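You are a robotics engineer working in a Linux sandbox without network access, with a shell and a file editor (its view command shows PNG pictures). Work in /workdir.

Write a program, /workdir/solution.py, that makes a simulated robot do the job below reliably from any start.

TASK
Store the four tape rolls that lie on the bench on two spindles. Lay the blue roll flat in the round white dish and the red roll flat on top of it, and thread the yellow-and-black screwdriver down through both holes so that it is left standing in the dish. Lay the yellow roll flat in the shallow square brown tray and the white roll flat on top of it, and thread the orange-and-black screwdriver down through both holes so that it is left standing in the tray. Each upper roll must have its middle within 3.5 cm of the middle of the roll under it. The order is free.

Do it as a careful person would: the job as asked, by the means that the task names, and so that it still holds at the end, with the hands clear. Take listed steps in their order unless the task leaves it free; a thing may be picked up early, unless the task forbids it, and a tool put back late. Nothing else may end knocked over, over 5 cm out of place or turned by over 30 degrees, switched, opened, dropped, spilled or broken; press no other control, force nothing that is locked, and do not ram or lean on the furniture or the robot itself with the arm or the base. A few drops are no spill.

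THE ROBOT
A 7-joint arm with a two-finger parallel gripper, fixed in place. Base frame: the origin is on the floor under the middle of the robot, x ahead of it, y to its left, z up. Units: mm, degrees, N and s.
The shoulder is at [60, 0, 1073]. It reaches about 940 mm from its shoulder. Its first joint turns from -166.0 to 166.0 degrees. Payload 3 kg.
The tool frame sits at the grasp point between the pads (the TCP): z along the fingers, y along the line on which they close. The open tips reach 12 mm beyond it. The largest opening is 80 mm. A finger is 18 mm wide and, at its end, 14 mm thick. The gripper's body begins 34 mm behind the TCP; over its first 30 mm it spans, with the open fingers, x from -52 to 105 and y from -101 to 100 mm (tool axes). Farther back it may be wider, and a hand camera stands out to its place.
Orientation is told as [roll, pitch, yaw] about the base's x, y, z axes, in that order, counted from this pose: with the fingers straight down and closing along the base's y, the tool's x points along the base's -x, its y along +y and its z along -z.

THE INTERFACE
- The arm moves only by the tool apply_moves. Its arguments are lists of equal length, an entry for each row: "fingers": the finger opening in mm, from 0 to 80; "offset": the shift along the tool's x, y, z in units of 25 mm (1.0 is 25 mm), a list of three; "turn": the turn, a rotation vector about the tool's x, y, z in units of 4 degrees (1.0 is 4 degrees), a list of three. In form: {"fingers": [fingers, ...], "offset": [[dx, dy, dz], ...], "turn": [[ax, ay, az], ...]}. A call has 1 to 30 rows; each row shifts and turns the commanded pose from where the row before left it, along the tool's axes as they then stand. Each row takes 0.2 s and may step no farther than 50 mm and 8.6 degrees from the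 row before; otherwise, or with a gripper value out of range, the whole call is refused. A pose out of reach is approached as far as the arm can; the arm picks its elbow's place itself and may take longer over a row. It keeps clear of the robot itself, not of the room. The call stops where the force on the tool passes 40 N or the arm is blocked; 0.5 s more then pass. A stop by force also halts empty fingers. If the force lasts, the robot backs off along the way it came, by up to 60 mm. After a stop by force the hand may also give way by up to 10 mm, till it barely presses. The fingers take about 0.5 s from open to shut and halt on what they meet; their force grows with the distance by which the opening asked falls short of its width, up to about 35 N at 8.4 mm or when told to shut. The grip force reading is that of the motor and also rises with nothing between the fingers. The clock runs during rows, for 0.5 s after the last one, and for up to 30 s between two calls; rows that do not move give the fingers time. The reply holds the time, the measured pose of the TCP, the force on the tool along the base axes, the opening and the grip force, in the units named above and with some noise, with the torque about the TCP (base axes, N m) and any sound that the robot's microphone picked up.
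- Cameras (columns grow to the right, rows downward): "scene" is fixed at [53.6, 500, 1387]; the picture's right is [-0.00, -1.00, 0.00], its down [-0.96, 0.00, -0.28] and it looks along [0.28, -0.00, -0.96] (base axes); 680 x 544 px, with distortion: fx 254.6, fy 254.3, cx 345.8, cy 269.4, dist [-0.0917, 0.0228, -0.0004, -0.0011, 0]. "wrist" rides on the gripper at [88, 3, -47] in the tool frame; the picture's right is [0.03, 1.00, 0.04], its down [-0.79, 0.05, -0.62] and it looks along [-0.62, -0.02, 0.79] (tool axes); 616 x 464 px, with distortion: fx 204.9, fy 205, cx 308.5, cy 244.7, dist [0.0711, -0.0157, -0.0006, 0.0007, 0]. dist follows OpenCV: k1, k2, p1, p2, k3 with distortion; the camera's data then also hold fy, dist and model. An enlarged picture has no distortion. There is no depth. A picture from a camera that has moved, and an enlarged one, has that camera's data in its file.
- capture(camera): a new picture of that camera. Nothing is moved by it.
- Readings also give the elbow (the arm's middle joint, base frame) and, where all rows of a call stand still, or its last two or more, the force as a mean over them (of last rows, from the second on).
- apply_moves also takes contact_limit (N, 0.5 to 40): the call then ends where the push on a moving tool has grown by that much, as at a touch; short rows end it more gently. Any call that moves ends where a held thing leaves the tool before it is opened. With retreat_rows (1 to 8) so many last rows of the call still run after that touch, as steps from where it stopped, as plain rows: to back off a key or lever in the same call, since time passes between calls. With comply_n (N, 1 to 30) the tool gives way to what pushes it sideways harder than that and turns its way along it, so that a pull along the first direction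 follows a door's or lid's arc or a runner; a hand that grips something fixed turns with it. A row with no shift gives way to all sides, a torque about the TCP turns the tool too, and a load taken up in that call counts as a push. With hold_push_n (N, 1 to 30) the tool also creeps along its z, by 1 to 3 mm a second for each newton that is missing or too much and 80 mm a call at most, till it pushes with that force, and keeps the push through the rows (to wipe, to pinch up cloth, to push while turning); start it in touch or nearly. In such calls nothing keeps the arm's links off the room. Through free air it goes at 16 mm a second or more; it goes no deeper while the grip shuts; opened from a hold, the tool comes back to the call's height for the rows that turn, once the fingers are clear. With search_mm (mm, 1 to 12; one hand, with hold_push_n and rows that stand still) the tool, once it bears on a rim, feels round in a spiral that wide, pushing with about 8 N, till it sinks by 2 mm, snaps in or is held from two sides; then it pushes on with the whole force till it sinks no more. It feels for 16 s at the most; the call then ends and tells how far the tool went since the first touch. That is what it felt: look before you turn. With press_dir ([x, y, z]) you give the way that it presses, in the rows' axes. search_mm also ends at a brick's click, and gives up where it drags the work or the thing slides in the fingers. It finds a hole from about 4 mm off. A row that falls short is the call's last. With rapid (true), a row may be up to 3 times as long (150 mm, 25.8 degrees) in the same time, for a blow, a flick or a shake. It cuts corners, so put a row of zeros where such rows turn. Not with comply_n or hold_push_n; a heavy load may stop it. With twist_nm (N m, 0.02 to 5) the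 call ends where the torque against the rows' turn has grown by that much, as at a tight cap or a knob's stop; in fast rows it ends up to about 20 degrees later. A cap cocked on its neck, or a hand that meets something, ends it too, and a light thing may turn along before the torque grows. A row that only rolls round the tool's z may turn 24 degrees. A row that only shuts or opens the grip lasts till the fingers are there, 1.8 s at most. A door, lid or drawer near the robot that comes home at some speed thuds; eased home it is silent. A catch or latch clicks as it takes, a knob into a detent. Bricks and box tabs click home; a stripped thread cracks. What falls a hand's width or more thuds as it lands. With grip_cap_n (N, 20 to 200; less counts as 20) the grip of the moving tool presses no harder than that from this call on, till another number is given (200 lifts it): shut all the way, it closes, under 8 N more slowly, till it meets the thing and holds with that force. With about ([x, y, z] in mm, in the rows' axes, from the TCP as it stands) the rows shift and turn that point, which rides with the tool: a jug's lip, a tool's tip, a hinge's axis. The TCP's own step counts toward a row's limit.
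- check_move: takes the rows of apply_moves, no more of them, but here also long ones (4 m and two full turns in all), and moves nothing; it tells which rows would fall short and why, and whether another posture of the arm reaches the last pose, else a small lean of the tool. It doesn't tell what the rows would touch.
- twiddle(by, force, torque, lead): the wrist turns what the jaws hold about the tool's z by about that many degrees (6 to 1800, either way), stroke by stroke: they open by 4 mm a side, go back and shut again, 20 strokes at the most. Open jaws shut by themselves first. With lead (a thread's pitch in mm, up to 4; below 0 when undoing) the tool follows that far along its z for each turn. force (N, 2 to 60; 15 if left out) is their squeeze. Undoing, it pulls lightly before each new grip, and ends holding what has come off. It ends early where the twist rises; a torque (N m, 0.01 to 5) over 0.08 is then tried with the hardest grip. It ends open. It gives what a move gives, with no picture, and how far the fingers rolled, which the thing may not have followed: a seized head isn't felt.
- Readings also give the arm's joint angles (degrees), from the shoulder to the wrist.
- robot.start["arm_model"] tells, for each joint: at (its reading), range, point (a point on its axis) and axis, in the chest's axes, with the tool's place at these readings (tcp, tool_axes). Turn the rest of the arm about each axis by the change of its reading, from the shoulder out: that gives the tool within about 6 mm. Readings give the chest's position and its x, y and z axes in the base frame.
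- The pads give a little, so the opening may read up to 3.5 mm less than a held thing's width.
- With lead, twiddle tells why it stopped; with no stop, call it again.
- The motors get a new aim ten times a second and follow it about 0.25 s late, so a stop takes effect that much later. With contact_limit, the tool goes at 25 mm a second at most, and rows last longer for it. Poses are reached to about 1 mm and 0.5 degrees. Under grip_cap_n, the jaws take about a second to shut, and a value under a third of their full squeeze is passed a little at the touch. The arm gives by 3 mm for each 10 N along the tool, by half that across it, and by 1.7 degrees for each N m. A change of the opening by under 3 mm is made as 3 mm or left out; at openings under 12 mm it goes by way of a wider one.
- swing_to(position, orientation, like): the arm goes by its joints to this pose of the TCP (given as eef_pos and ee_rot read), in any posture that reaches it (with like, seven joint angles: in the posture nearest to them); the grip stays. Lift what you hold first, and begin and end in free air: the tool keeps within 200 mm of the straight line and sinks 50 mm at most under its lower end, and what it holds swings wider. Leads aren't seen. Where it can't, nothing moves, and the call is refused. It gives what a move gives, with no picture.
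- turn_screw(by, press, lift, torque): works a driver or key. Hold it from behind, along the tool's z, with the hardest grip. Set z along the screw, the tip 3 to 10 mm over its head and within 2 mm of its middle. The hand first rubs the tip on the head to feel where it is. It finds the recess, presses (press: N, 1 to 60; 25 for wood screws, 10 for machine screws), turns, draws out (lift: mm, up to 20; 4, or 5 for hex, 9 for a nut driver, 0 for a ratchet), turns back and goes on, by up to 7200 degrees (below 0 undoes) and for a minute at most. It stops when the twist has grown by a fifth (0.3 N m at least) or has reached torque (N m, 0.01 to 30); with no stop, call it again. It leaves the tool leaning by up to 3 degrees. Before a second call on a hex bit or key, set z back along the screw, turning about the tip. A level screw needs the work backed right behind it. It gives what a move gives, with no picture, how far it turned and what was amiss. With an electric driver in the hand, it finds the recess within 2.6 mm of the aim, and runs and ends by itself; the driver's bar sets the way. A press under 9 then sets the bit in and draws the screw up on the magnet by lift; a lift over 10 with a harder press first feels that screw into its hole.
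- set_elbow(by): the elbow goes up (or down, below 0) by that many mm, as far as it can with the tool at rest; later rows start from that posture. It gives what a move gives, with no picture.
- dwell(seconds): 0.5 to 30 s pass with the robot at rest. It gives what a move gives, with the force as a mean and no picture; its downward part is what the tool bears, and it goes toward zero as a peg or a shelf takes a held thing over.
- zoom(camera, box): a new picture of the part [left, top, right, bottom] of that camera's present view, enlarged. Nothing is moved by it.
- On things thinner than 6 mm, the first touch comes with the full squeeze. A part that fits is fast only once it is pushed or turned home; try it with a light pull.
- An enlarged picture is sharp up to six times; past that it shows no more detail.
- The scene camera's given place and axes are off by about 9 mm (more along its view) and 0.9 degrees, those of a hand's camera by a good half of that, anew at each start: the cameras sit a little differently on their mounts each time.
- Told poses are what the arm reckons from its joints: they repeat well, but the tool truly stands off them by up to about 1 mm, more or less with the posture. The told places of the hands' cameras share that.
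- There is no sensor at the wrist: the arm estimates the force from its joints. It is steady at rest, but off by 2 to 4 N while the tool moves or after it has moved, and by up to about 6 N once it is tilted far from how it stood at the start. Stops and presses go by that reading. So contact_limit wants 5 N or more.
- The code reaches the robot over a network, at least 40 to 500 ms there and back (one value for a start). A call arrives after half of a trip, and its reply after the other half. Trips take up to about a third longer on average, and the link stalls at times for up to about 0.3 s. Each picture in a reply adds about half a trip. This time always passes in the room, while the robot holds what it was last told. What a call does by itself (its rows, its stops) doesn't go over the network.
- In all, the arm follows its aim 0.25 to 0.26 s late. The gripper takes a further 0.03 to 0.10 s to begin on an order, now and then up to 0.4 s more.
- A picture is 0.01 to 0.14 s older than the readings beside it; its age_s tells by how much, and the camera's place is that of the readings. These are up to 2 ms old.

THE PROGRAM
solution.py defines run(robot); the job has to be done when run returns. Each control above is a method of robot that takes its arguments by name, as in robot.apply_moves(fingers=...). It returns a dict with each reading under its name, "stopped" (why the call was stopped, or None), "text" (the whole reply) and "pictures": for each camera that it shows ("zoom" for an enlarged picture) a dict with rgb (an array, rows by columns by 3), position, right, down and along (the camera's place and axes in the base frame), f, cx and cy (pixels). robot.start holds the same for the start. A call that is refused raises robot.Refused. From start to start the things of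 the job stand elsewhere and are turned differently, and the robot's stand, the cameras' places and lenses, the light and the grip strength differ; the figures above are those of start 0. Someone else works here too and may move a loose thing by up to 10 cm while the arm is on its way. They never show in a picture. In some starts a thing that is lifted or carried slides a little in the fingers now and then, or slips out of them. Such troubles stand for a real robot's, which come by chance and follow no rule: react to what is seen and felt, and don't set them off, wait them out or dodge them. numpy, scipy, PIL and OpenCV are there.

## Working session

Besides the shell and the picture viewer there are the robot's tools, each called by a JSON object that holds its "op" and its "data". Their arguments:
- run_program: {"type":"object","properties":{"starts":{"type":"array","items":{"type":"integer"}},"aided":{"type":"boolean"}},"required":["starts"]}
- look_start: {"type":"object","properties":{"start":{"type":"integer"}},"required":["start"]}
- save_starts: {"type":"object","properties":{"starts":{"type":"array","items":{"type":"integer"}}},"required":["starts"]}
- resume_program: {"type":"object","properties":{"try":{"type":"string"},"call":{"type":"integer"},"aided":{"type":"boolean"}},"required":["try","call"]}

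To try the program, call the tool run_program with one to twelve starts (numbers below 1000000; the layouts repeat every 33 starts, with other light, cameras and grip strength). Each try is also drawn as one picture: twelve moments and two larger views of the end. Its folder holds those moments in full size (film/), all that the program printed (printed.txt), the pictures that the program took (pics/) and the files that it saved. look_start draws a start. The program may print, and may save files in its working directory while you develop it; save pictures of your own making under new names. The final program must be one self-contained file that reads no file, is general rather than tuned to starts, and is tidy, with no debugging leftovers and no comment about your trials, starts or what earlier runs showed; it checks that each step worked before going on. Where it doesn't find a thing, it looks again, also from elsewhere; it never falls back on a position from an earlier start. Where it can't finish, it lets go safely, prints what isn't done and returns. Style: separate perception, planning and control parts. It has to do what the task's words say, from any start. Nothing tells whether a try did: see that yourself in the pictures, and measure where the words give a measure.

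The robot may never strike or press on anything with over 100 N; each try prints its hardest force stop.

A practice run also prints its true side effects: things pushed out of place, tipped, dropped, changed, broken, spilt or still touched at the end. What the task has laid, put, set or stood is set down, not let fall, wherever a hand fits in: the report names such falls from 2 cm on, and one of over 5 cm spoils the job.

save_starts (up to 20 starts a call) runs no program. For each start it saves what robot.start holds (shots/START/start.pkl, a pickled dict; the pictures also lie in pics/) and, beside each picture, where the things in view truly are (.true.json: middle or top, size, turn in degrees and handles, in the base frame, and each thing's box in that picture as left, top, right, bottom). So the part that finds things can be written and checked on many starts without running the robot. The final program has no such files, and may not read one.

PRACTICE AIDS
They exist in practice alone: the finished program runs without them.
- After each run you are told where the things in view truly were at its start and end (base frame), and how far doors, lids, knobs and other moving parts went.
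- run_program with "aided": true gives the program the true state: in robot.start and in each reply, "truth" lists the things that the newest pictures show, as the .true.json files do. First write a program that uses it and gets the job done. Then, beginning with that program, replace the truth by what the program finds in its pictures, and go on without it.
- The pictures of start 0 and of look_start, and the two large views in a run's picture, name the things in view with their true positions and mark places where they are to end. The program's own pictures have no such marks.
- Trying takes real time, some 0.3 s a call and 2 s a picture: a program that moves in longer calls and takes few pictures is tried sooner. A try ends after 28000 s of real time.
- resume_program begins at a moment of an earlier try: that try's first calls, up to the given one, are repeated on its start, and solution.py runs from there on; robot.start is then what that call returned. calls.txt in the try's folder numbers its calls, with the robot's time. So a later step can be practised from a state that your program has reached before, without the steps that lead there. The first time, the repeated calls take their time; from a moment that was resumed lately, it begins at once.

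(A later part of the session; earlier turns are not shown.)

```bash
cd /workdir && cat src/d_plan.py
```

```text
HAND_SPHERES = np.array(                                    # x, y, z, radius in the tool frame
    [(0, y, -52, 18) for y in np.linspace(-84, 84, 8)]
    + [(x, y, -42, 8) for x in (-10, 10) for y in (-93, 93)]
    + [(0, y, -72, 32) for y in np.linspace(-71, 71, 5)]
    + [(-37, y, -53, 16) for y in (-25, 0, 25)]
    + [(100, 0, -60, 25), (65, 0, -90, 18)]                 # camera and bracket
    + [(0, 0, -125, 52), (0, 50, -130, 40), (0, -50, -130, 40), (0, 0, -190, 54), (0, 0, -250, 54)],
    float)

CAMERA = np.array([88.0, 0.0, -47.0])                       # roughly, in the tool frame

ROLL_GRIP_DEPTH = 14.0      # of the TCP under a roll's upper face
DRIVER_GRIP = 37.0          # of the TCP from a screwdriver's butt
DRIVER_LEAN = 14.0          # the most that a screwdriver is meant to lean when it is let go
ROLL_OPENING, ROLL_RELEASE, DRIVER_OPENING, DRIVER_RELEASE = 38.0, 27.0, 45.0, 62.0
TUG_LENGTH = 60.0           # by which a roll is drawn out from under an obstacle

Option = namedtuple("Option", "cost poses")
Load = namedtuple("Load", "name frame")                     # a held thing, in the tool frame


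def finger_spheres(opening):
    return np.array([(0, side * (opening / 2 + out), z, radius) for side in (-1, 1)
                     for out, z, radius in ((6, 3, 9), (9, -11, 11), (12, -25, 14))], float)


def grip_sizes(name, station):
    """The thickness of a thing and the opening to grip it with; `station` is the grip's x in its frame."""
    if name in ROLLS:
        return 16.0, ROLL_OPENING
    return (5.5, 17.0) if station > HANDLE_LENGTH[name] else (31.0, DRIVER_OPENING)


def thing_spheres(name, frame):
    """A roll or a screwdriver as spheres."""
    if name in DRIVERS:
        handle = HANDLE_LENGTH[name]
        stations = np.append(np.linspace(15, handle - 10, 6), np.linspace(handle + 12, DRIVER_LENGTH[name] - 3, 6))
        middles, radii = np.outer(stations, heading(0.0)), np.repeat([HANDLE_RADIUS + 1, SHAFT_RADIUS + 1], 6)
    else:
        rims = [circle(ROLL_RADIUS - 7, height, 12)[0] for height in (8, ROLL_HEIGHT - 8)]
        middles = np.vstack([*rims, circle(ROLL_RADIUS - ROLL_HEIGHT / 2, ROLL_HEIGHT / 2, 8)[0]])
        radii = np.repeat([8.0, ROLL_HEIGHT / 2], [24, 8])
    return np.column_stack([frame.place(middles), radii])


def columns(name, frame):
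    """A thing as upright cylinders: x, y, height of the top, radius."""
    if name in DRIVERS:
        spheres = thing_spheres(name, frame)
        return spheres + spheres[:, 3:] * [0, 0, 1, 0]
    if name == TRAY:
        steps = np.linspace(-1, 1, 13)
        rim = [(a, b) for a in steps for b in steps if max(abs(a), abs(b)) == 1] * (TRAY_HALF - 2.5)
        return np.array([(*frame.place([x, y, TRAY_HEIGHT]), 3.0) for x, y in rim])
    if name == DISH:
        return np.array([(*frame.place(DISH_HEIGHT * UP), DISH_RADIUS)])
    sin, cos = np.sin(np.radians(frame.tilt())), abs(frame.axes[2, 2])
    top = frame.place(ROLL_HEIGHT / 2 * UP) + (ROLL_HEIGHT / 2 * cos + ROLL_RADIUS * sin) * UP
    return np.array([(*top, ROLL_RADIUS + 5 * sin)])


def carried(spheres, poses):
    """Spheres of the tool frame at each of the poses."""
    middles = spheres[:, :3] @ pose_axes(poses).transpose(0, 2, 1) + poses[:, None, :3]
    return np.concatenate([middles, np.broadcast_to(spheres[:, 3:], (*middles.shape[:2], 1))], 2)


def corrected(pose, name, before, after):
    """The pose, moved as the thing's frame has been."""
    if name in ROLLS:
        return shifted(pose, middle_of(name, after) - middle_of(name, before))
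    swing = wrap(bearing(after.axes[:, 0]) - bearing(before.axes[:, 0]))
    return np.array([*after.place(before.local(pose[:3])), pose[3] + swing, *pose[4:]])


class Planner:
    """Chooses grips and paths that the arm can follow and that keep it clear of the things."""

    def __init__(self, kinematics, scene, arm):
        self.kinematics, self.scene, self.arm = kinematics, scene, arm

    # ---- judging candidates ----

    def _gaps(self, spheres, obstacles, floor):
        """Least distance of spheres [n, m, 4] from upright cylinders and from a level over the bench."""
        gaps = (spheres[..., 2] - spheres[..., 3]).min(1) - self.scene.bench - floor
        if len(obstacles):
            offset = np.float32(spheres[:, :, None, :3]) - np.float32(obstacles[:, :3])
            beside, above = np.hypot(offset[..., 0], offset[..., 1]) - np.float32(obstacles[:, 3]), offset[..., 2]
            distance = np.hypot(hinge(beside), hinge(above)) + np.minimum(np.maximum(beside, above), 0)
            gaps = np.minimum(gaps, (distance.min(2) - spheres[..., 3]).min(1))
        return gaps

    def _tall_gaps(self, spheres):
        distances = self.scene.tall.query(spheres[..., :3], eps=0.05, distance_upper_bound=170.0)[0]
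        return (distances - spheres[..., 3]).min(1, initial=999.0)

    def _hidden(self, poses, target):
        """Cost of having tall obstacles between the camera at these poses and `target`."""
        eyes = carried(np.append(CAMERA, 0.0)[None], np.asarray(poses))
        cones = eyes + np.linspace(0.1, 0.9, 9)[:, None] * (np.append(target, BORE_RADIUS) - eyes)
        return 8 * hinge(10 - self._tall_gaps(cones))

    def _brink(self, name, points):
        """Cost of holding a thing where, if it slipped, it would fall from these points; screwdrivers roll far."""
        inside = np.maximum(self.scene.front.local(points)[..., 0], -20.0)
        if name in DRIVERS:
            inside -= 0.35 * (points[..., 2] - self.scene.bench)
        return hinge(110 - inside) + 4 * hinge(50 - inside)

    def _obstacles(self, without=()):
        parts = [columns(name, frame) for name, frame in self.scene.things.items() if name not in without]
        return np.vstack(parts) if parts else np.zeros((0, 4))

    def _judge(self, paths, opening=None, touching=(), in_transit=False, clutter=CLUTTER_HEIGHT):
        """Cost of each path [n, waypoints, 6]; infinite where the arm could not follow it.

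        Fingers and load may come near the things named in `touching`. Unless the paths are for
        transit, the way to their first waypoint only sets the arm's posture.
        """
        solid, avoided = self._obstacles(), self._obstacles(touching)
        fingers = finger_spheres(self.arm.width if opening is None else opening)
        tips = np.vstack([fingers, thing_spheres(*self.arm.load)]) if self.arm.load else fingers

        def clearances(poses, links):
            body, ends = np.concatenate([carried(HAND_SPHERES, poses), links], 1), carried(tips, poses)
            return np.array([self._gaps(body, solid, clutter),
                             self._gaps(ends, avoided, clutter if in_transit else -30.0),
                             self._tall_gaps(np.concatenate([body, ends[:, :len(fingers)]], 1)),
                             self._tall_gaps(ends[:, len(fingers):])])

        least = np.array([[-6.0], [-6.0], [-20.0], [-20.0]])
        if in_transit:
            links = self.kinematics.wrist_and_forearm(self.arm.joints[None])[0]
            least = np.minimum(least, clearances(self.arm.pose[None], links) - 1)
        joints = np.tile(self.arm.joints, (len(paths), 1))
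        corners = np.concatenate([np.tile(self.arm.pose, (len(paths), 1, 1)), paths], 1)
        worst, summed, riskiest = np.zeros((3, len(paths)))
        for leg in range(paths.shape[1]):
            start, change = corners[:, leg], corners[:, leg + 1] - corners[:, leg]
            lengths = np.maximum(np.linalg.norm(change[:, :3], axis=1), 2.4 * np.abs(change[:, 3:]).max(1))
            steps = int(lengths.max() / 35) + 1
            for step in range(1, steps + 1):
                poses = start + change * step / steps
                joints, short = self.kinematics.follow(joints, poses)
                if not (in_transit or leg or step == steps):
                    continue
                links, spare = self.kinematics.wrist_and_forearm(joints)
                gaps = clearances(poses, links)
                body, ends, tall = gaps[0], gaps[1], gaps[2:]
                cost = (3 * hinge(35 - body) + 30 * hinge(5 - body)
                        + 4 * hinge((25 if in_transit else 15) - ends) + 30 * hinge(2 - ends)
                        + 0.5 * hinge(100 - tall.min(0)) + (4 * hinge(40 - tall) + 20 * hinge(10 - tall)).sum(0)
                        + 3 * hinge(20 - self.kinematics.room(joints)) + 4 * hinge(15 - spare)
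                        + hinge(np.abs(joints[:, 2]) - 50))
                aloft = self.arm.load and (in_transit or not leg)
                risk = self._brink(self.arm.load.name, poses[:, :3]) / 3 if aloft else 0.0
                summed += (cost + risk) * lengths / steps / 300
                riskiest = np.maximum(riskiest, risk)
                worst = np.maximum(worst, np.where((short < 1.5) & (gaps > least).all(0), cost, np.inf))
        return worst + summed + riskiest

    def _best(self, options, purpose, limit=np.inf, seeing=None, **conditions):
        """The poses of the option that costs least; the point `seeing` should be in view from its first."""
        paths = np.array([option.poses for option in options])
        costs = self._judge(paths, **conditions) + [option.cost for option in options] if options else [np.inf]
        if seeing is not None:
            costs += self._hidden(paths[:, 0], seeing)
        if options: note_plan(self, purpose, costs, paths)  #DEV
        if not min(costs) < limit:
            raise OutOfReach(f"there is no clear way to {purpose}")
        return paths[np.argmin(costs)]

    def _yaws(self, point, step=15.0):
        return np.round(self.kinematics.azimuth(point) / step) * step + np.arange(-120.0, 211.0, step)

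    def _turning(self, pose):
        return np.abs(pose[3:] - self.arm.pose[3:]).sum() / 12

    # ---- paths and viewpoints ----

    def route(self, goal):
        """Waypoints from the present pose to `goal`, no higher than they need to be."""
        start, shoulder = self.arm.pose, self.kinematics.shoulder
        direct = np.array([[goal]])
        if self._judge(direct, in_transit=True)[0] < 10:
            return direct[0]
        options = [Option(0.0, [start, goal, goal])]
        for rise, inward, (early, late) in product((0, 30, 70, 120, 190), (0, 60, 140, 240),
                                                   ((0, 1), (0.5, 1), (1, 1), (0, 0.5))):
            vias = []
            for end, share in ((start, early), (goal, late)):
                pull = min(inward, hinge(level_distance(end, shoulder) - 400))
                position = end[:3] - pull * heading(self.kinematics.azimuth(end))
                position[2] = max(start[2], goal[2]) + rise
                vias.append(np.append(position, start[3:] + share * (goal[3:] - start[3:])))
            options.append(Option(5 + rise / 4 + inward / 10 + 4 * (early + 1 - late), [*vias, goal]))
        return self._best(options, "travel", in_transit=True)

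    def station(self, azimuth):
        """Poses high over the bench: one to survey it from, and three beside that one for depth."""
        options = []
        for radius, aside in product((505, 460, 410, 360), (0, -7, 7)):
            yaw = azimuth + aside
            first = make_pose(self.kinematics.shoulder + radius * heading(yaw) + 140 * UP, yaw, -3.0)
            options.append(Option((505 - radius) / 2 + 2 * abs(aside),
                                  [first] + [shifted(first, 45 * heading(yaw + way)) for way in (-60, 0, 60)]))
        return self._best(options, "survey the bench")

    def rest_pose(self):
        """A pose in free air at which the upper arm stands upright, so that it can turn about itself."""
        options = []
        for aside, (radius, height) in product((0, -15, 15, -30, 30), ((545, -30), (515, -90), (565, 30))):
            yaw = self.kinematics.azimuth(self.arm.pose) + aside
            options.append(Option(abs(aside) / 3 + abs(height + 30) / 6,
                                  [make_pose(self.kinematics.shoulder + radius * heading(yaw) + height * UP, yaw)]))
        return self._best(options, "straighten the arm")[0]

    def viewpoint(self, target, distance, yaws=None, pitches=(0.0,), roll=0.0, limit=np.inf):
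        """A pose from which the hand camera sees `target` past the fingers and their load."""
        load, aside = self.arm.load, 0.0
        if load and load.name in ROLLS:
            aside = -0.4 * distance * np.sign(load.frame.origin[1])
        options = []
        yaws = self._yaws(target) if yaws is None else wrap(yaws, self.kinematics.azimuth(target) + 45)
        for yaw, pitch, slope, farther in product(yaws, pitches, (0.2, 0.45) if load else (0.45, 0.7), (0, 70)):
            pose, ahead = make_pose(target, yaw, pitch, roll), distance + farther
            pose[:3] -= pose_axes(pose) @ [CAMERA[0] - slope * (ahead - CAMERA[2]), aside, ahead]
            cost = self._turning(pose) + np.linalg.norm(pose[:3] - self.arm.pose[:3]) / 20 + farther / 3
            options.append(Option(cost + abs(pitch - pitches[0]), [pose]))
        return self._best(options, "get a view", limit, seeing=target)[0]

    # ---- rolls ----

    def _pinches(self, roll):
        """Paths [yaw, kind of grip] from a pose to look from down to a pinch of the roll's wall."""
        axis = roll.axes[:, 2]
        lean = Rotation.align_vectors(axis, UP)[0].as_matrix()
        middle = roll.place((ROLL_HEIGHT - ROLL_GRIP_DEPTH) * UP)
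        yaws, paths = self._yaws(middle), []
        for yaw, side, pitch in product(yaws, (-1, 1), (0, 12, 24, -8, -14)):
            axes = lean @ pose_axes(make_pose(middle, yaw, pitch))
            grip = frame_pose(Frame(middle + side * WALL_MIDDLE * axes[:, 1], axes), yaw)
            paths.append([shifted(grip, 36 * axis - 45 * axes[:, 2]), shifted(grip, 36 * axis), grip])
        return np.reshape(paths, (len(yaws), -1, 3, 6))

    def roll_grip(self, name, limit=np.inf):
        """Poses to look from, to pause just over the roll and to pinch it, such that it can be set down too."""
        paths = self._pinches(self.scene.things[name])
        later = np.zeros(paths.shape[1])
        if BELOW[name] in self.scene.things:
            onward = self._pinches(Frame(self.scene.seat(name)))
            costs = self._judge(onward.reshape(-1, 3, 6), ROLL_RELEASE, THINGS).reshape(onward.shape[:2])
            later = np.minimum(costs.min(0), 2000) + np.abs(onward[0, :, 0, 5])
        middle = middle_of(name, self.scene.things[name])
        swung = middle + 1.5 * (paths[:, :, -1, :3] - middle)       # a slipping roll swings past its pinch
        costs = later - later.min() + self._brink(name, swung)
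        options = [Option(cost + self._turning(path[0]), path)
                   for cost, path in zip(costs.ravel(), paths.reshape(-1, 3, 6))]
        return self._best(options, f"grip the {name}", limit, seeing=middle, opening=ROLL_OPENING, touching=[name])

    def _ways_to_room(self, point):
        """Level offsets from a point to the places that rolls have left, or else towards the bench's front."""
        others = [middle_of(*thing) for thing in self.scene.things.items()]
        return ([(berth.origin - point) * [1, 1, 0] for berth in self.scene.berths[ROLLS]
                 if all(level_distance(berth.origin, other) > ROLL_RADIUS for other in others)]
                or [-TUG_LENGTH * self.scene.front.axes[:, 0]])

    def roll_tug(self, name):
        """Poses to look from, over and in the roll's bore with shut fingers, drawn into the open, and raised."""
        middle = middle_of(name, self.scene.things[name])
        options = []
        for way in map(unit, self._ways_to_room(middle)):
            drawn = thing_spheres(name, Frame(TUG_LENGTH * way) @ self.scene.things[name])[None]
            crowding = (20 * hinge(10 - self._gaps(drawn, self._obstacles([name]), -50)[0])
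                        + 3 * hinge(80 - self._tall_gaps(drawn + [0, 0, 110, 0])[0]))
            for aside, pitch, roll in product(range(-30, 31, 10), (-10, -18, -25, -31), (0, -7, 7)):
                yaw = wrap(bearing(-way) + aside, self.kinematics.azimuth(middle) + 45)
                pose = make_pose(middle - 3 * UP, yaw, pitch, roll)
                back = -pose_axes(pose)[:, 2]
                hooked = shifted(pose, 12 * unit(back * [1, 1, 0]))
                pulled = shifted(pose, (TUG_LENGTH + 21) * way + 4 * UP)     # rising, so as not to wedge the roll
                options.append(Option(crowding + abs(aside) + abs(roll) + abs(pitch),
                                      [shifted(hooked, 125 * back), shifted(hooked, 25 * back), hooked,
                                       pulled, shifted(pulled, 50 * back - 15 * way)]))
        return self._best(options, f"draw out the {name}", 1200, middle, opening=0.0, touching=[name], clutter=-10.0)

    def flat_pose(self, place, yaw):
        """The pose near that yaw at which the held thing lies at the frame `place`, a roll turned any way."""
        name, held = self.arm.load
        if name in ROLLS:
            axes = pose_axes(make_pose(place.origin, yaw)) @ held.axes
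            place = Frame(place.origin, Rotation.align_vectors(UP, axes[:, 2])[0].as_matrix() @ axes)
        return frame_pose(place @ held.inverse(), yaw)

    def _share_in_view(self, pose, seat):
        """How much of a seat's rim the camera sees past the held roll."""
        tool = pose_frame(pose)
        eye, rim = tool.place(CAMERA), seat + circle(WALL_MIDDLE, 0, 36)[0]
        x, y, z = (tool @ self.arm.load.frame).local(np.linspace(rim, eye, 30)).T
        blocked = ((np.hypot(x, y) < ROLL_RADIUS + 4) & (z > -4) & (z < ROLL_HEIGHT + 4)).any(1)
        inward, _, ahead = ((rim - eye) @ tool.axes * [-1, 1, 1]).T
        return np.mean(~blocked & (inward > -0.1 * ahead) & (inward < 1.2 * ahead))

    def laying(self):
        """Poses from which to see the held roll's seat, over that seat, and on it."""
        name = self.arm.load.name
        seat = self.scene.seat(name)
        choose = partial(self._best, purpose=f"lay the {name}", opening=ROLL_RELEASE,
                         touching=[other for other in SPINDLE_OF[name] if other != TRAY])
        poses = [self.flat_pose(Frame(seat), yaw) for yaw in self._yaws(seat, 10.0)]
        leaving = self._tall_gaps(carried(HAND_SPHERES, np.array(poses)) + [0, 0, 36, 0])
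        pose = choose([Option(self._turning(pose) + 3 * hinge(40 - gap) + 20 * hinge(10 - gap), [pose])
                       for pose, gap in zip(poses, leaving)])[0]
        lowest = max(self.scene.bench + CLUTTER_HEIGHT + 25 - seat[2], 22.0)
        options = []
        for aside, way, height in product((12, 45, 80), range(0, 360, 30), {lowest, max(lowest, 45.0), 95.0}):
            look = shifted(pose, aside * heading(way) + height * UP)
            share = self._share_in_view(look, seat)
            if share > 0.35:
                cost = 400 * hinge(0.65 - share) + (aside + height) / 10 + 2 * hinge(45 - height)
                options += [Option(cost + 42 - hover, [look, shifted(pose, hover * UP)])
                            for hover in ((42,) if BELOW[name] == TRAY else (42, 12))]
        return *choose(options, seeing=seat), pose

    def withdrawal(self, name):
        """Poses with the fingers off a thing that they have let go, and as far back from there as there is room."""
        back = -self.arm.frame.axes[:, 2]
        free = shifted(self.arm.pose, 36 * (UP if name in ROLLS else back))
        poses = np.array([shifted(free, distance * back) for distance in (0, 15, 30, 45)])
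        gaps = self._tall_gaps(carried(HAND_SPHERES, poses))
        return free, poses[np.minimum.accumulate(gaps) >= min(gaps[0] - 1, 20)][-1]

    def putting_aside(self):
        """Poses over a free berth, and with the held thing lying there."""
        name = self.arm.load.name
        options = []
        for berth in self.scene.berths[kind_of(name)]:
            for yaw in self._yaws(berth.origin, 15.0 if name in ROLLS else 150.0):
                pose = self.flat_pose(berth, yaw)
                over = shifted(pose, np.clip(self.arm.pose[2] - pose[2], 80, 180) * UP)
                options.append(Option(self._turning(pose) + level_distance(pose, self.arm.pose) / 5, [over, pose]))
        return self._best(options, f"put the {name} aside", opening=self.arm.width + 11, clutter=25.0)

    # ---- screwdrivers ----

    def driver_grip(self, name):
        """Poses to look from, to pause just over the handle, and to grip it with the camera at its butt."""
        driver = self.scene.things[name]
        point = driver.place([DRIVER_GRIP, 0, 0])
        yaw = wrap(bearing(driver.axes[:, 0]), self.kinematics.azimuth(point) + 45)
        options = []
        for pitch, roll, inward in product((0, -4, 4), (0, 4, -4, 8, -8), (0, 20)):
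            grip = make_pose(point, yaw, dip(driver.axes[:, 0]) + pitch, roll)
            back = -pose_axes(grip)[:, 2]
            grip = shifted(grip, (2 + abs(roll) / 4) * back)
            look = shifted(grip, 95 * back - inward * heading(self.kinematics.azimuth(point)))
            options.append(Option(4 * abs(pitch) + 4 * abs(roll) + inward / 2, [look, shifted(grip, 35 * back), grip]))
        return self._best(options, f"grip the {name}", opening=DRIVER_OPENING, touching=[name])

    def driver_fetch(self, name):
        """For a screwdriver that lies too far or awkwardly: any grip that will do to shift it."""
        driver, handle = self.scene.things[name], HANDLE_LENGTH[name]
        options = []
        for station, way, pitch, roll in product((22, 42, 60, handle - 14, handle + 16), (1, -1),
                                                 (0, 15, 30, 38), range(0, 37, 3)):
            point = driver.place([station, 0, 0])
            azimuth = self.kinematics.azimuth(point)
            yaw = wrap(bearing(way * driver.axes[:, 0]), azimuth + 45)
            grip = make_pose(point, yaw, dip(way * driver.axes[:, 0]) + pitch, roll * np.sign(wrap(azimuth - yaw)))
            slant = np.radians(np.abs(grip[4:]))
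            lowest = ((grip_sizes(name, station)[1] / 2 + 14) * np.sin(slant[0])
                      + (12 * np.cos(slant[1]) + 9 * np.sin(slant[1])) * np.cos(slant[0]))
            back = -pose_axes(grip)[:, 2]
            clearance = np.interp(roll, (6, 18), (1.0, -2.8))   # a rolled hand grips deep enough only from the bench
            shy = hinge(self.scene.bench + clearance + lowest - point[2]) / back[2]
            grip = shifted(grip, shy * back)
            cost = (8 * shy + 25 * hinge(shy - 6) + 2 * roll + pitch / 2
                    + abs(station - 55) / 3 + 25 * (station > handle))
            options.append(Option(cost, [shifted(grip, 90 * back - 15 * heading(azimuth)),
                                         shifted(grip, 32 * back), grip]))
        return self._best(options, f"reach the {name}", opening=DRIVER_OPENING, touching=[name], clutter=-10.0)

    def driver_shift(self):
        """Poses that take the held screwdriver, just off the bench, to where it can be gripped well."""
        name, held = self.arm.load
        middle = middle_of(name, self.arm.frame @ held)
        way = min(self._ways_to_room(middle), key=np.linalg.norm)
        raised = shifted(self.arm.pose, 6 * UP)
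        obstacles = self._obstacles()
        options = []
        for share, swing in product(np.linspace(0, 1, 9), range(-90, 91, 15)):
            goal = raised.copy()
            goal[:3] = middle + share * way + turn(swing * UP) @ (raised[:3] - middle)
            goal[3] += swing
            moved = pose_frame(goal) @ held
            point = moved.place([DRIVER_GRIP, 0, 0])
            twist = wrap(bearing(moved.axes[:, 0]) - self.kinematics.azimuth(point) - 45)
            gap = self._gaps(thing_spheres(name, moved)[None], obstacles, -50)[0]
            cost = (5 * hinge(level_distance(point, self.kinematics.shoulder) - 750) + 10 * hinge(abs(twist) - 130)
                    + 10 * hinge(40 - gap) + abs(swing) + share * np.linalg.norm(way) / 4)
            options.append(Option(cost, [raised, goal]))
        return self._best(options, f"shift the {name}", clutter=-10.0)

    def driver_pose(self, tip, yaw, lean, toward):
        """The pose near that yaw at which the held screwdriver stands on `tip` and leans that way."""
        name, held = self.arm.load
        axes = pose_axes(make_pose(tip, yaw, 90.0))
        wanted = -np.sin(np.radians(lean)) * heading(toward) - np.cos(np.radians(lean)) * UP
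        axes = Rotation.align_vectors(wanted, axes @ held.axes[:, 0])[0].as_matrix() @ axes
        return frame_pose(Frame(tip - axes @ held.place([DRIVER_LENGTH[name], 0, 0]), axes), yaw)

    def threading(self):
        """Poses with the tip over the bore and on its floor, leant to the rim, withdrawn, and raised."""
        name = self.arm.load.name
        floor, rim = self.scene.bore(name)
        depth = rim[2] - floor[2]
        thickness = COLLAR_RADIUS if depth > DRIVER_LENGTH[name] - HANDLE_LENGTH[name] else SHAFT_RADIUS
        options = []
        for yaw, aside, slant in product(self._yaws(floor, 10.0), (0, -50, 50, -90, 90, -125, 125), (4.0, 8.0)):
            toward = yaw + 180 + aside
            play = BORE_RADIUS - thickness - 1.5 + (rim - floor) @ heading(toward)
            lean = min(np.degrees(np.arctan(play / depth)), DRIVER_LEAN)
            tip = floor + (play - depth * np.tan(np.radians(lean))) * heading(toward)
            slant = min(slant, lean - 3)        # while it goes in
            over = self.driver_pose(rim + 32 * UP + 4 * (slant - 4) * heading(toward), yaw, slant, toward)
            standing, leant = (self.driver_pose(tip, yaw, angle, toward) for angle in (slant, lean))
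            withdrawn = shifted(leant, 40 * heading(yaw) + 25 * UP)
            cost = 3 * self._turning(over) + abs(aside) / 4 + 2 * hinge(abs(aside) - 90) + 20 * abs(slant - 4)
            options.append(Option(cost, [over, standing, leant, withdrawn, shifted(withdrawn, 70 * UP)]))
        return self._best(options, f"thread the {name}", opening=DRIVER_RELEASE, touching=SPINDLE_OF[name])
```

```bash
cd /workdir && cat src/b1_view.py src/b2_shapes.py src/b3_search.py
```

```text
# ======================================================================================
# Perception
# ======================================================================================

# A picture of the hand camera, and the corners of each convex body that the hand held before it.
Shot = namedtuple("Shot", "picture screens")


class View:
    """A shot made ready for measuring; `mount` corrects the told place of its camera."""

    def __init__(self, shot, mount):
        picture = shot.picture
        axes = np.column_stack([picture["right"], picture["down"], picture["along"]])
        self.told = Frame(picture["position"], Rotation.from_matrix(axes).as_matrix())
        self.camera = self.told @ mount
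        self.focus = np.array([picture["f"], picture.get("fy", picture["f"])])
        self.centre = np.array([picture["cx"], picture["cy"]]) - 0.5
        self.distortion = np.array(picture.get("dist", np.zeros(5)), float)
        self.rgb = cv2.GaussianBlur(np.asarray(picture["rgb"], np.float32), (0, 0), 0.6)
        self.clear = np.pad(np.ones(np.subtract(self.rgb.shape[:2], 4), np.float32), 2)
        self.lowest = -np.inf
        self._hide(shot.screens)

    def _hide(self, screens):
        for corners in screens:
            pixels = np.clip(self.project(corners), -9999, 9999).astype(np.int32)
            cv2.fillConvexPoly(self.clear, cv2.convexHull(pixels), 0.0)

    def without(self, screens=(), lowest=-np.inf):
        """The same view, less what further screens hide and what lies under a height."""
        view = copy(self)
        view.clear, view.lowest = self.clear.copy(), lowest
        view._hide(screens)
        return view

    def project(self, points):
        x, y, depth = np.moveaxis(self.camera.local(points), -1, 0)
        x, y = x / np.maximum(depth, 1.0), y / np.maximum(depth, 1.0)
        k1, k2, p1, p2, k3 = self.distortion
        square = np.minimum(x * x + y * y, 4.0)
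        factor = 1 + square * (k1 + square * (k2 + square * k3)) + np.clip(2 * (p1 * y + p2 * x), -0.1, 0.1)
        return np.stack([x * factor + p2 * square, y * factor + p1 * square], -1) * self.focus + self.centre

    def colours(self, points):
        """The colours in the direction of points [..., 3], and which of them are in clear view."""
        shape = points.shape[:-1]
        pixels = np.clip(self.project(points), -9, 9999).reshape(len(points), -1, 2).astype(np.float32)
        rgb = cv2.remap(self.rgb, pixels, None, cv2.INTER_LINEAR, borderMode=cv2.BORDER_REPLICATE)
        clear = cv2.remap(self.clear, pixels, None, cv2.INTER_LINEAR) > 0.99
        return rgb.reshape(*shape, 3), clear.reshape(shape) & (points[..., 2] > self.lowest)


def level_grid(frame, x_range, y_range, step):
    """Points [rows, columns, 3] in the frame's xy plane; x runs along the columns."""
    x, y = np.meshgrid(np.arange(*x_range, step), np.arange(*y_range, step))
    return frame.place(np.dstack([x, y, np.zeros_like(x)]))


# ---- depth from a moving camera ----

def fine_detail(view, grid):
    """The view's detail on a grid, free of exposure and soft shadows; a fourth channel tells what is in view."""
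    rgb, clear = view.colours(grid)
    fine, coarse = (cv2.GaussianBlur(np.log(rgb + 18.0), (0, 0), sigma) for sigma in (0.7, 2.0))
    return np.dstack([fine - coarse, cv2.erode(clear.astype(np.float32), np.ones((7, 7)))])


def local_energy(detail):
    return cv2.GaussianBlur(cv2.transform(detail * detail, np.float32([[1, 1, 1, 0]])), (0, 0), 2.0)


def stereo_points(views):
    """Points on edges and texture, from views that differ from the first by a level shift."""
    camera, depth, step = views[0].camera, 400.0, 2.0
    plane = Frame(camera.origin - depth * UP, turn(bearing(camera.axes[:, 2]) * UP))
    grid = level_grid(plane, (-80, 900), (-660, 660), step)
    reference, *others = (fine_detail(view, grid) for view in views)
    energy = local_energy(reference)
    baselines = [((view.camera.origin - camera.origin) @ plane.axes)[:2] / step for view in views[1:]]
    pace = 0.6 / np.linalg.norm(baselines[0])
    scales = np.arange(0.6, 2.7, pace)                      # the plane's depth over a point's
    costs = np.zeros((len(scales), *energy.shape), np.float32)
    for (cost, scale), (other, baseline) in product(zip(costs, scales), zip(others, baselines)):
        moved = cv2.warpAffine(other, np.column_stack([np.eye(2), (scale - 1) * baseline]), energy.shape[::-1])
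        mismatch = local_energy(moved - reference) / (energy + local_energy(moved) + 1e-6)
        cost += np.where(moved[..., 3] > 0.99, mismatch, 0.4) / len(others)
    best = costs[1:-1].argmin(0).astype(np.int16) + 1
    before, least, after = (np.take_along_axis(costs, best[None] + k, 0)[0] for k in (-1, 0, 1))
    costs[np.abs(np.arange(len(costs), dtype=np.int16)[:, None, None] - best) <= 5] = np.inf
    sure = ((reference[..., 3] > 0.99) & (least < np.minimum(before, after)) & (least < 0.3)
            & (costs.min(0) > 1.3 * least + 0.05))
    sure = cv2.filterSpeckles(np.where(sure, best, -9).astype(np.int16), -9, 40, 1)[0] > 0
    scale = scales[best[sure]] + pace * (before - after)[sure] / (before + after - 2 * least)[sure] / 2
    return camera.origin + (grid[sure] - camera.origin) / scale[:, None]


def commonest_height(points):
    heights = np.sort(points[:, 2])
    ends = np.searchsorted(heights, heights + 12.0)
    first = np.argmax(ends - np.arange(len(heights)))
    return float(np.median(heights[first:ends[first]]))


def thinned(points, cell, least):
    """The middles of the cells that hold at least that many points."""
    cells, counts = np.unique(np.floor(points / cell), axis=0, return_counts=True)
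    return (cells[counts >= least] + 0.5) * cell


def obstacle_points(points):
    """The points thinned out, less stray ones, and with the plain faces between their upper edges filled in."""
    points = thinned(points, 10.0, 6)
    points = points[cKDTree(points).query_ball_point(points, 45.0, return_length=True) >= 7]
    stacks = cKDTree(points[:, :2]).query_ball_point(points[:, :2], 15.0)
    crests = points[points[:, 2] > [points[stack, 2].max() - 15 for stack in stacks]]
    pairs = cKDTree(crests).query_pairs(140.0, output_type="ndarray")
    return np.vstack([points, thinned(crests[pairs].mean(1), 10.0, 4)])


# ---- what the things look like ----

PAINTS = {  # hue, its tolerance, range of saturation, range of brightness against the surroundings
    "blue": (222, 25, (0.35, 1.0), (0.0, 9.0)),
    "red": (0, 14, (0.50, 1.0), (0.0, 9.0)),
    "yellow": (51, 15, (0.36, 1.0), (0.5, 9.0)),
    "orange": (19, 11, (0.45, 1.0), (0.5, 9.0)),
    "brown": (29, 11, (0.45, 1.0), (0.0, 9.0)),
    "card": (25, 25, (0.35, 1.0), (0.0, 1.0)),
    "white": (0, 180, (0.0, 0.33), (1.0, 9.0)),
    "black": (0, 180, (0.0, 0.50), (0.0, 0.6)),
    "blue in a bore": (222, 35, (0.20, 1.0), (0.2, 9.0)),
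    "yellow in a bore": (51, 15, (0.78, 1.0), (0.3, 9.0)),
}

# Points on a thing's edges, the directions across and along them, the number of the edge that each
# belongs to, its patches (pairs of a paint and some points that have it), and whether it is dark,
# so that the picture grows lighter across each edge.
Looks = namedtuple("Looks", "edges across along numbers patches dark")


def paint_match(paint, rgb, surroundings):
    """From 0 to 1: how well each colour passes for that paint."""
    hsv = cv2.cvtColor(rgb.reshape(1, -1, 3), cv2.COLOR_RGB2HSV).reshape(rgb.shape)
    hue, tolerance, saturations, brightnesses = PAINTS[paint]
    brightness = hsv[..., 2] / (surroundings + 1.0)
    misses = (hinge(np.abs(wrap(hsv[..., 0] - hue)) - tolerance) / 8,
              np.abs(hsv[..., 1] - np.clip(hsv[..., 1], *saturations)) / 0.14,
              np.abs(brightness - np.clip(brightness, *brightnesses)) / 0.25)
    return hinge(1 - sum(misses))


def circle(radius, height, count=60):
    angles = np.arange(count) * 360.0 / count
    return radius * heading(angles) + height * UP, heading(angles), heading(angles + 90)


def straight(points, across, along):
    return points, np.broadcast_to(across, points.shape), np.broadcast_to(along, points.shape)


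def joined(edges):
    return [np.vstack(parts) for parts in zip(*edges)]


def part_of(edge, chosen):
    return [part[chosen] for part in edge]


def roll_looks(paint, eye, held):
    core, rim, foot = circle(CORE_RADIUS, ROLL_HEIGHT), circle(ROLL_RADIUS, ROLL_HEIGHT), circle(ROLL_RADIUS, 0)
    near = rim[1] @ eye > ROLL_RADIUS
    wall = circle(ROLL_RADIUS, ROLL_HEIGHT - 14)[0][rim[1] @ eye > ROLL_RADIUS + eye[2] / 8]
    if held:
        return [part_of(core, core[1] @ eye > 0), part_of(foot, near), part_of(rim, rim[1] @ eye > -15)], []
    if eye[2] < ROLL_HEIGHT + 0.25 * np.hypot(*eye[:2]) and near.any():     # from the side, only its outline shows
        graze = np.degrees(np.arccos(ROLL_RADIUS / np.hypot(*eye[:2])))
        return [straight(ROLL_RADIUS * out + np.outer(np.linspace(8, ROLL_HEIGHT - 4, 14), UP), out, UP)
                for out in heading(bearing(eye) + np.array([-graze, graze]))] + [part_of(foot, near)], []
    face = circle((ROLL_RADIUS + CORE_RADIUS) / 2, ROLL_HEIGHT, 30)[0]
    bore = circle(BORE_RADIUS, ROLL_HEIGHT - 14, 30)[0]
    return [core, part_of(rim, ~near)], [(paint, face if paint == "white" else np.vstack([face, wall])),
                                         ("card", bore[np.argsort(bore @ eye)[:10]])]


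def dish_looks(paint):
    return ([circle(DISH_RADIUS, DISH_HEIGHT, 90)],
            [(paint, np.vstack([circle(radius, DISH_HEIGHT, 10)[0] for radius in (14, 30, 47)]))])


def tray_looks(paint, eye):
    edges = []
    for across, along in zip(*circle(1, 0, 4)[1:]):
        foot = (across + np.linspace(-0.93, 0.93, 20)[:, None] * along) * [*TRAY_HALF, 0]
        rim = foot + TRAY_HEIGHT * UP
        if (eye - foot[0]) @ across > 0:
            edges.append(joined([straight(foot, across, along), straight(rim[::3], -across, along)]))
        else:
            edges.append(straight(rim - TRAY_WALL * across, across, along))
    return edges, [(paint, level_grid(Frame(TRAY_HEIGHT * UP), (-66, 67), (-55, 56), 22).reshape(-1, 3))]


def driver_looks(paint, eye, handle, length):
    axis, front = heading(0.0), unit(eye * [0, 1, 1])
    side = np.cross(axis, front)

    def skin(shares, angles):
        shares, angles = (a.reshape(-1, 1) for a in np.meshgrid(shares, np.radians(angles)))
        radii = np.interp(shares, *zip(*HANDLE_PROFILE))
        return shares * handle * axis + radii * (np.cos(angles) * front + np.sin(angles) * side)

    edges = []
    for sign, border, (share, radius) in zip((-1, 1), BLACK_BAND, CAPS):
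        ray = unit(share * handle * axis - eye)
        ahead = sign * unit(axis - ray[0] * ray)
        ball = Frame(share * handle * axis, np.column_stack([ahead, side, ray]))
        points, across, along = part_of(circle(radius, 0, 24), np.arange(-6, 7))
        edges += [(ball.place(points), -across @ ball.axes.T, along @ ball.axes.T),
                  straight(skin(border, np.linspace(-35, 35, 8)), ahead, side)]
    shaft = np.linspace(handle + 12, length - 8, 10)[:, None] * axis
    shaft = shaft[(np.linalg.norm(np.cross(ball.origin - eye, unit(shaft - eye)), axis=1) > radius + 2) | (ray[0] < 0)]
    graze = np.degrees(np.arccos(HANDLE_RADIUS / max(eye @ front, HANDLE_RADIUS)))
    edges += [straight(points, sign * side, axis) for sign in (-1, 1)
              for points in (skin(np.linspace(0.2, 0.72, 12), sign * graze), shaft + 2.5 * sign * side)]
    return [joined(edges)], [(paint, skin(0.09, (-50, -30, 30, 50))),
                             ("black", skin(np.linspace(0.26, 0.66, 6), (-40, 0, 40))),
                             (paint, skin((0.83, 0.9), (-40, -15, 15, 40)))]


def looks(name, eye, held=False):
    """The look of a thing from `eye`, all in the thing's own frame."""
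    paint = name.split()[0]
    if name in DRIVERS:
        edges, patches = driver_looks(paint, eye, HANDLE_LENGTH[name], DRIVER_LENGTH[name])
    elif name in ROLLS:
        edges, patches = roll_looks(paint, eye, held)
    else:
        edges, patches = dish_looks(paint) if name == DISH else tray_looks(paint, eye)
    numbers = np.repeat(np.arange(len(edges)), [len(edge[0]) for edge in edges])
    return Looks(*joined(edges), numbers, patches, name == TRAY)


# ---- fitting a thing to a picture ----

# Ways in which a thing may move: 0 to 2 are shifts along x, y and z, 3 to 5 turns about them.
SLIDE, SLIDE_AND_SPIN, SHIFT, BETWEEN_PADS, ANY_MOTION = (0, 1), (0, 1, 5), (0, 1, 2), (0, 1, 2, 4, 5), range(6)

Sighting = namedtuple("Sighting", "score frame seen")


def contrast(change, only_lighter=False):
    return np.linalg.norm(hinge(change) if only_lighter else change, axis=-1)


def trace_edges(look, frame, view, reach):
    """For each edge point: how far off the picture has its edge, how clear that is, and if it is in view."""
    offsets = np.linspace(-reach, reach, 33)
    lines = look.edges[:, None] + offsets[:, None] * look.across[:, None]
    rgb, clear = view.colours(frame.place([lines + aside * look.along[:, None] for aside in (-2.0, 0.0, 2.0)]))
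    across = contrast(np.gradient(rgb.mean(0), offsets, axis=1), look.dark)
    along = contrast(rgb[2] - rgb[0]) / 4.0
    across, along = (cv2.GaussianBlur(slopes, (7, 1), 1.3) for slopes in (across, along))
    first, last = (view.project(frame.place(lines[:, end])) for end in (0, -1))
    pixel = 2 * reach / (np.linalg.norm(last - first, axis=1) + 1.0)
    sharpness = (across - 2 * along) * (np.clip(pixel, 0.8, 2.0) / (rgb[1].max((1, 2)) + 30))[:, None]
    crest = (across[:, 1:-1] >= across[:, :-2]) & (across[:, 1:-1] > across[:, 2:])
    peaks, offsets = hinge(sharpness[:, 1:-1]) * crest, offsets[1:-1]
    best = (peaks * np.exp(-(offsets / reach) ** 2)).argmax(1)
    seen = clear[1, :, 10:-10].all(1)
    return offsets[best], seen * np.clip((peaks[np.arange(len(best)), best] - 0.015) / 0.06, 0, 1), seen


def fit(name, frame, view, freedom, tool=None):
    """Moves the frame, in the ways that `freedom` allows, until the thing's edges lie on the picture's.

    The ways are along and about the base's axes, or the tool's if that holds the thing.
    """
    eye, lever = view.camera.origin, 50.0
    ways = np.kron(np.eye(2), tool.axes if tool else np.eye(3))[:, freedom]
    for reach in (12.0 if name in DRIVERS else 9.0, 8.0, 6.0, 5.0, 3.5, 3.5)[2 if tool else 0:]:
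        look = looks(name, frame.local(eye), bool(tool))
        offsets, strength, _ = trace_edges(look, frame, view, reach)
        points = frame.place(look.edges)
        found = frame.place(look.edges + offsets[:, None] * look.across)
        normals = unit(np.cross(found - eye, look.along @ frame.axes.T))
        misses = ((found - points) * normals).sum(1)
        pivot = points.mean(0)
        effects = np.hstack([normals, np.cross(points - pivot, normals) / lever]) @ ways
        weights = strength
        for spread in (reach / 2, reach / 4, reach / 6, reach / 6):
            weighted = effects.T * weights
            change = np.linalg.solve(weighted @ effects + 0.02 * np.eye(len(freedom)), weighted @ misses)
            weights = strength / (1 + ((misses - effects @ change) / spread) ** 2)
        motion = ways @ np.clip(change, -12, 12)
        spin = turn(np.degrees(motion[3:] / lever))
        frame = Frame(pivot + motion[:3] + spin @ (frame.origin - pivot), spin @ frame.axes)
    return frame


def rate(name, frame, view, held=False):
    """How well the picture bears out each edge and patch of the thing, and how much of it is in view."""
    look = looks(name, frame.local(view.camera.origin), held)
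    offsets, clearness, seen = trace_edges(look, frame, view, 6.0)
    borne_out = np.bincount(look.numbers, clearness / (1 + (offsets / 2.2) ** 4))
    edge_scores = (borne_out + 0.5) / (np.bincount(look.numbers, seen) + 1.5)
    around = level_grid(Frame(frame.place(look.edges.mean(0))), (-100, 101), (-100, 101), 20)
    surroundings = np.median(view.colours(around)[0].max(2))
    paint_scores = []
    for paint, points in look.patches:
        rgb, clear = view.colours(frame.place(points))
        paint_scores.append((paint_match(paint, rgb, surroundings) @ clear + 0.1) / (clear.sum() + 0.15))
    rate.last = gmean(edge_scores), paint_scores, surroundings  #DEV
    telling = 1.0 if look.patches or held else 0.3      # a bare outline confirms a thing, but does not find one
    return Sighting(gmean(edge_scores) * np.prod(paint_scores) ** 0.7, frame, telling * seen.mean())


# ---- searching a picture ----

def edge_layers(rgb, only_lighter):
    """How clear an edge each pixel has, for sixteen directions across it."""
    brightness = cv2.dilate(rgb.max(2), None)[..., None] + 30
    slope_x, slope_y = (cv2.Sobel(rgb, -1, *order) / brightness for order in ((1, 0), (0, 1)))
    slopes = np.array([contrast(slope_x * x + slope_y * y, only_lighter)
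                       for x, y, _ in np.float32(heading(np.arange(16) * 22.5))])
    return np.clip(1.5 * (slopes - 2 * np.maximum(np.roll(slopes, 4, 0), np.roll(slopes, -4, 0))), 0, 1)


def likely_places(name, view, middle, radius):
    """Where within `radius` of `middle`, and at its height, the thing may be lying flat."""
    step, margin = 2.5, 48
    look = looks(name, 1000 * UP)
    anchor = (look.edges.min(0) + look.edges.max(0)) / 2 * [1, 1, 0]
    span = (-radius - margin * step, radius + (margin + 0.5) * step)
    face = lying(name, 0 * UP).place(look.edges)[:, 2].mean() * UP
    grid = level_grid(Frame(middle + face), span, span, step)
    rgb, clear = view.colours(grid)
    edges = edge_layers(rgb, look.dark)
    if name == TRAY:        # its outline is the rim on the far sides and the foot on the near ones
        edges = np.maximum(edges, edge_layers(view.colours(grid - face)[0], look.dark))
    patches = [patch for patch in look.patches if patch[0] != "card"]
    layers = dict(enumerate(edges))
    for paint in dict(patches):
        layers[paint] = paint_match(paint, rgb, cv2.blur(rgb.max(2), (81, 81)))
    layers = {key: cv2.GaussianBlur(np.where(clear, layer, 0.2).astype(np.float32), (0, 0), 0.7)
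              for key, layer in layers.items()}
    size = len(grid) - 2 * margin

    def tally(points, keys, yaw):
        total = np.zeros((size, size), np.float32)
        for (x, y, _), key in zip(np.rint((points - anchor) @ turn(yaw * UP).T / step).astype(int) + margin, keys):
            total += layers[key][y:y + size, x:x + size]
        return total / len(points)

    best, best_yaw = np.zeros((2, size, size), np.float32)
    directions = np.array([bearing(across) for across in look.across])
    for yaw in range(0, 360 if name in DRIVERS else 180 if name == TRAY else 1, 6):
        score = tally(look.edges, np.rint((directions + yaw) / 22.5).astype(int) % 16, yaw)
        for paint, points in patches:
            score *= 0.15 + 0.85 * tally(points, [paint] * len(points), yaw)
        best_yaw[score > best] = yaw
        best = np.maximum(best, score)
    peaks = np.argwhere((best == cv2.dilate(best, np.ones((7, 7)))) & (best > 0.06))
    places = []
    for peak in sorted(map(tuple, peaks), key=lambda peak: -best[peak])[:5]:
        yaw = best_yaw[peak]
        places.append(lying(name, grid[margin:, margin:][peak] - face - turn(yaw * UP) @ anchor, yaw))
    return places


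def search(name, view, middle, radius):
    """Sightings of the thing lying flat near `middle`."""
    return [rate(name, fit(name, place, view, SLIDE_AND_SPIN), view)
            for place in likely_places(name, view, middle, radius)]


def area_in_bore(name, view, upper):
    """How much of the named roll's face shows through the bore of the roll that lies on it at `upper`."""
    step, eye = 2.0, view.camera.origin
    grid = level_grid(upper, (-BORE_RADIUS, BORE_RADIUS), (-BORE_RADIUS, BORE_RADIUS), step)
    rgb, clear = view.colours(grid)
    for points in (grid, grid + (eye - grid) * ROLL_HEIGHT / upper.local(eye)[2]):
        clear &= np.linalg.norm(upper.local(points)[..., :2], axis=-1) < BORE_RADIUS - 3
    area_in_bore.last = rgb, clear  #DEV
    painted = paint_match(name.split()[0] + " in a bore", cv2.blur(rgb, (3, 3)), 40.0) > 0.9
    return step ** 2 * np.sum(clear & painted)


def leaning(name, tip, rim, toward):
    """The frame of a screwdriver that stands on `tip` and leans on one side of the bore round `rim`."""
    axis = rim + (BORE_RADIUS - SHAFT_RADIUS) * heading(toward) - tip
    if np.linalg.norm(axis) > DRIVER_LENGTH[name] - HANDLE_LENGTH[name]:
        axis -= (COLLAR_RADIUS - SHAFT_RADIUS) / unit(axis)[2] * heading(toward)
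    axis = unit(axis)
    axes = turn(bearing(-axis) * UP) @ turn([0, np.degrees(np.arcsin(axis[2])), 0])
    return Frame(tip + DRIVER_LENGTH[name] * axis, axes)


def search_standing(name, view, floor, rim):
    """The best sighting of a screwdriver that stands in a bore."""
    view = view.without(lowest=rim[2] + 3)

    def sighting(stance):
        tip = np.append(stance[:2], 0) / max(np.hypot(*stance[:2]) / BORE_RADIUS, 1)
        return rate(name, leaning(name, floor + tip, rim, stance[2]), view)

    stances = [np.append(out * heading(toward + aside)[:2], toward) for toward in np.arange(0, 360, 15.0)
               for out, aside in ((0, 0), (14, 0), (-16, 0), (-33, 0), (-22, 55), (-22, -55))]
    stance = max(stances, key=lambda stance: sighting(stance).score)
    for pace in (7.0, 5.0, 3.0, 2.0):
        stance = max(stance + pace * np.array(list(product((-1, 0, 1), repeat=3))),
                     key=lambda stance: sighting(stance).score)
    best = rate(name, fit(name, sighting(stance).frame, view, SLIDE), view)
    # Less evidence will do here: nothing else rises out of a bore, and the rolls hide the shaft.
    return Sighting(best.score ** 0.6, best.frame, min(1.5 * best.seen, 1.0))
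```

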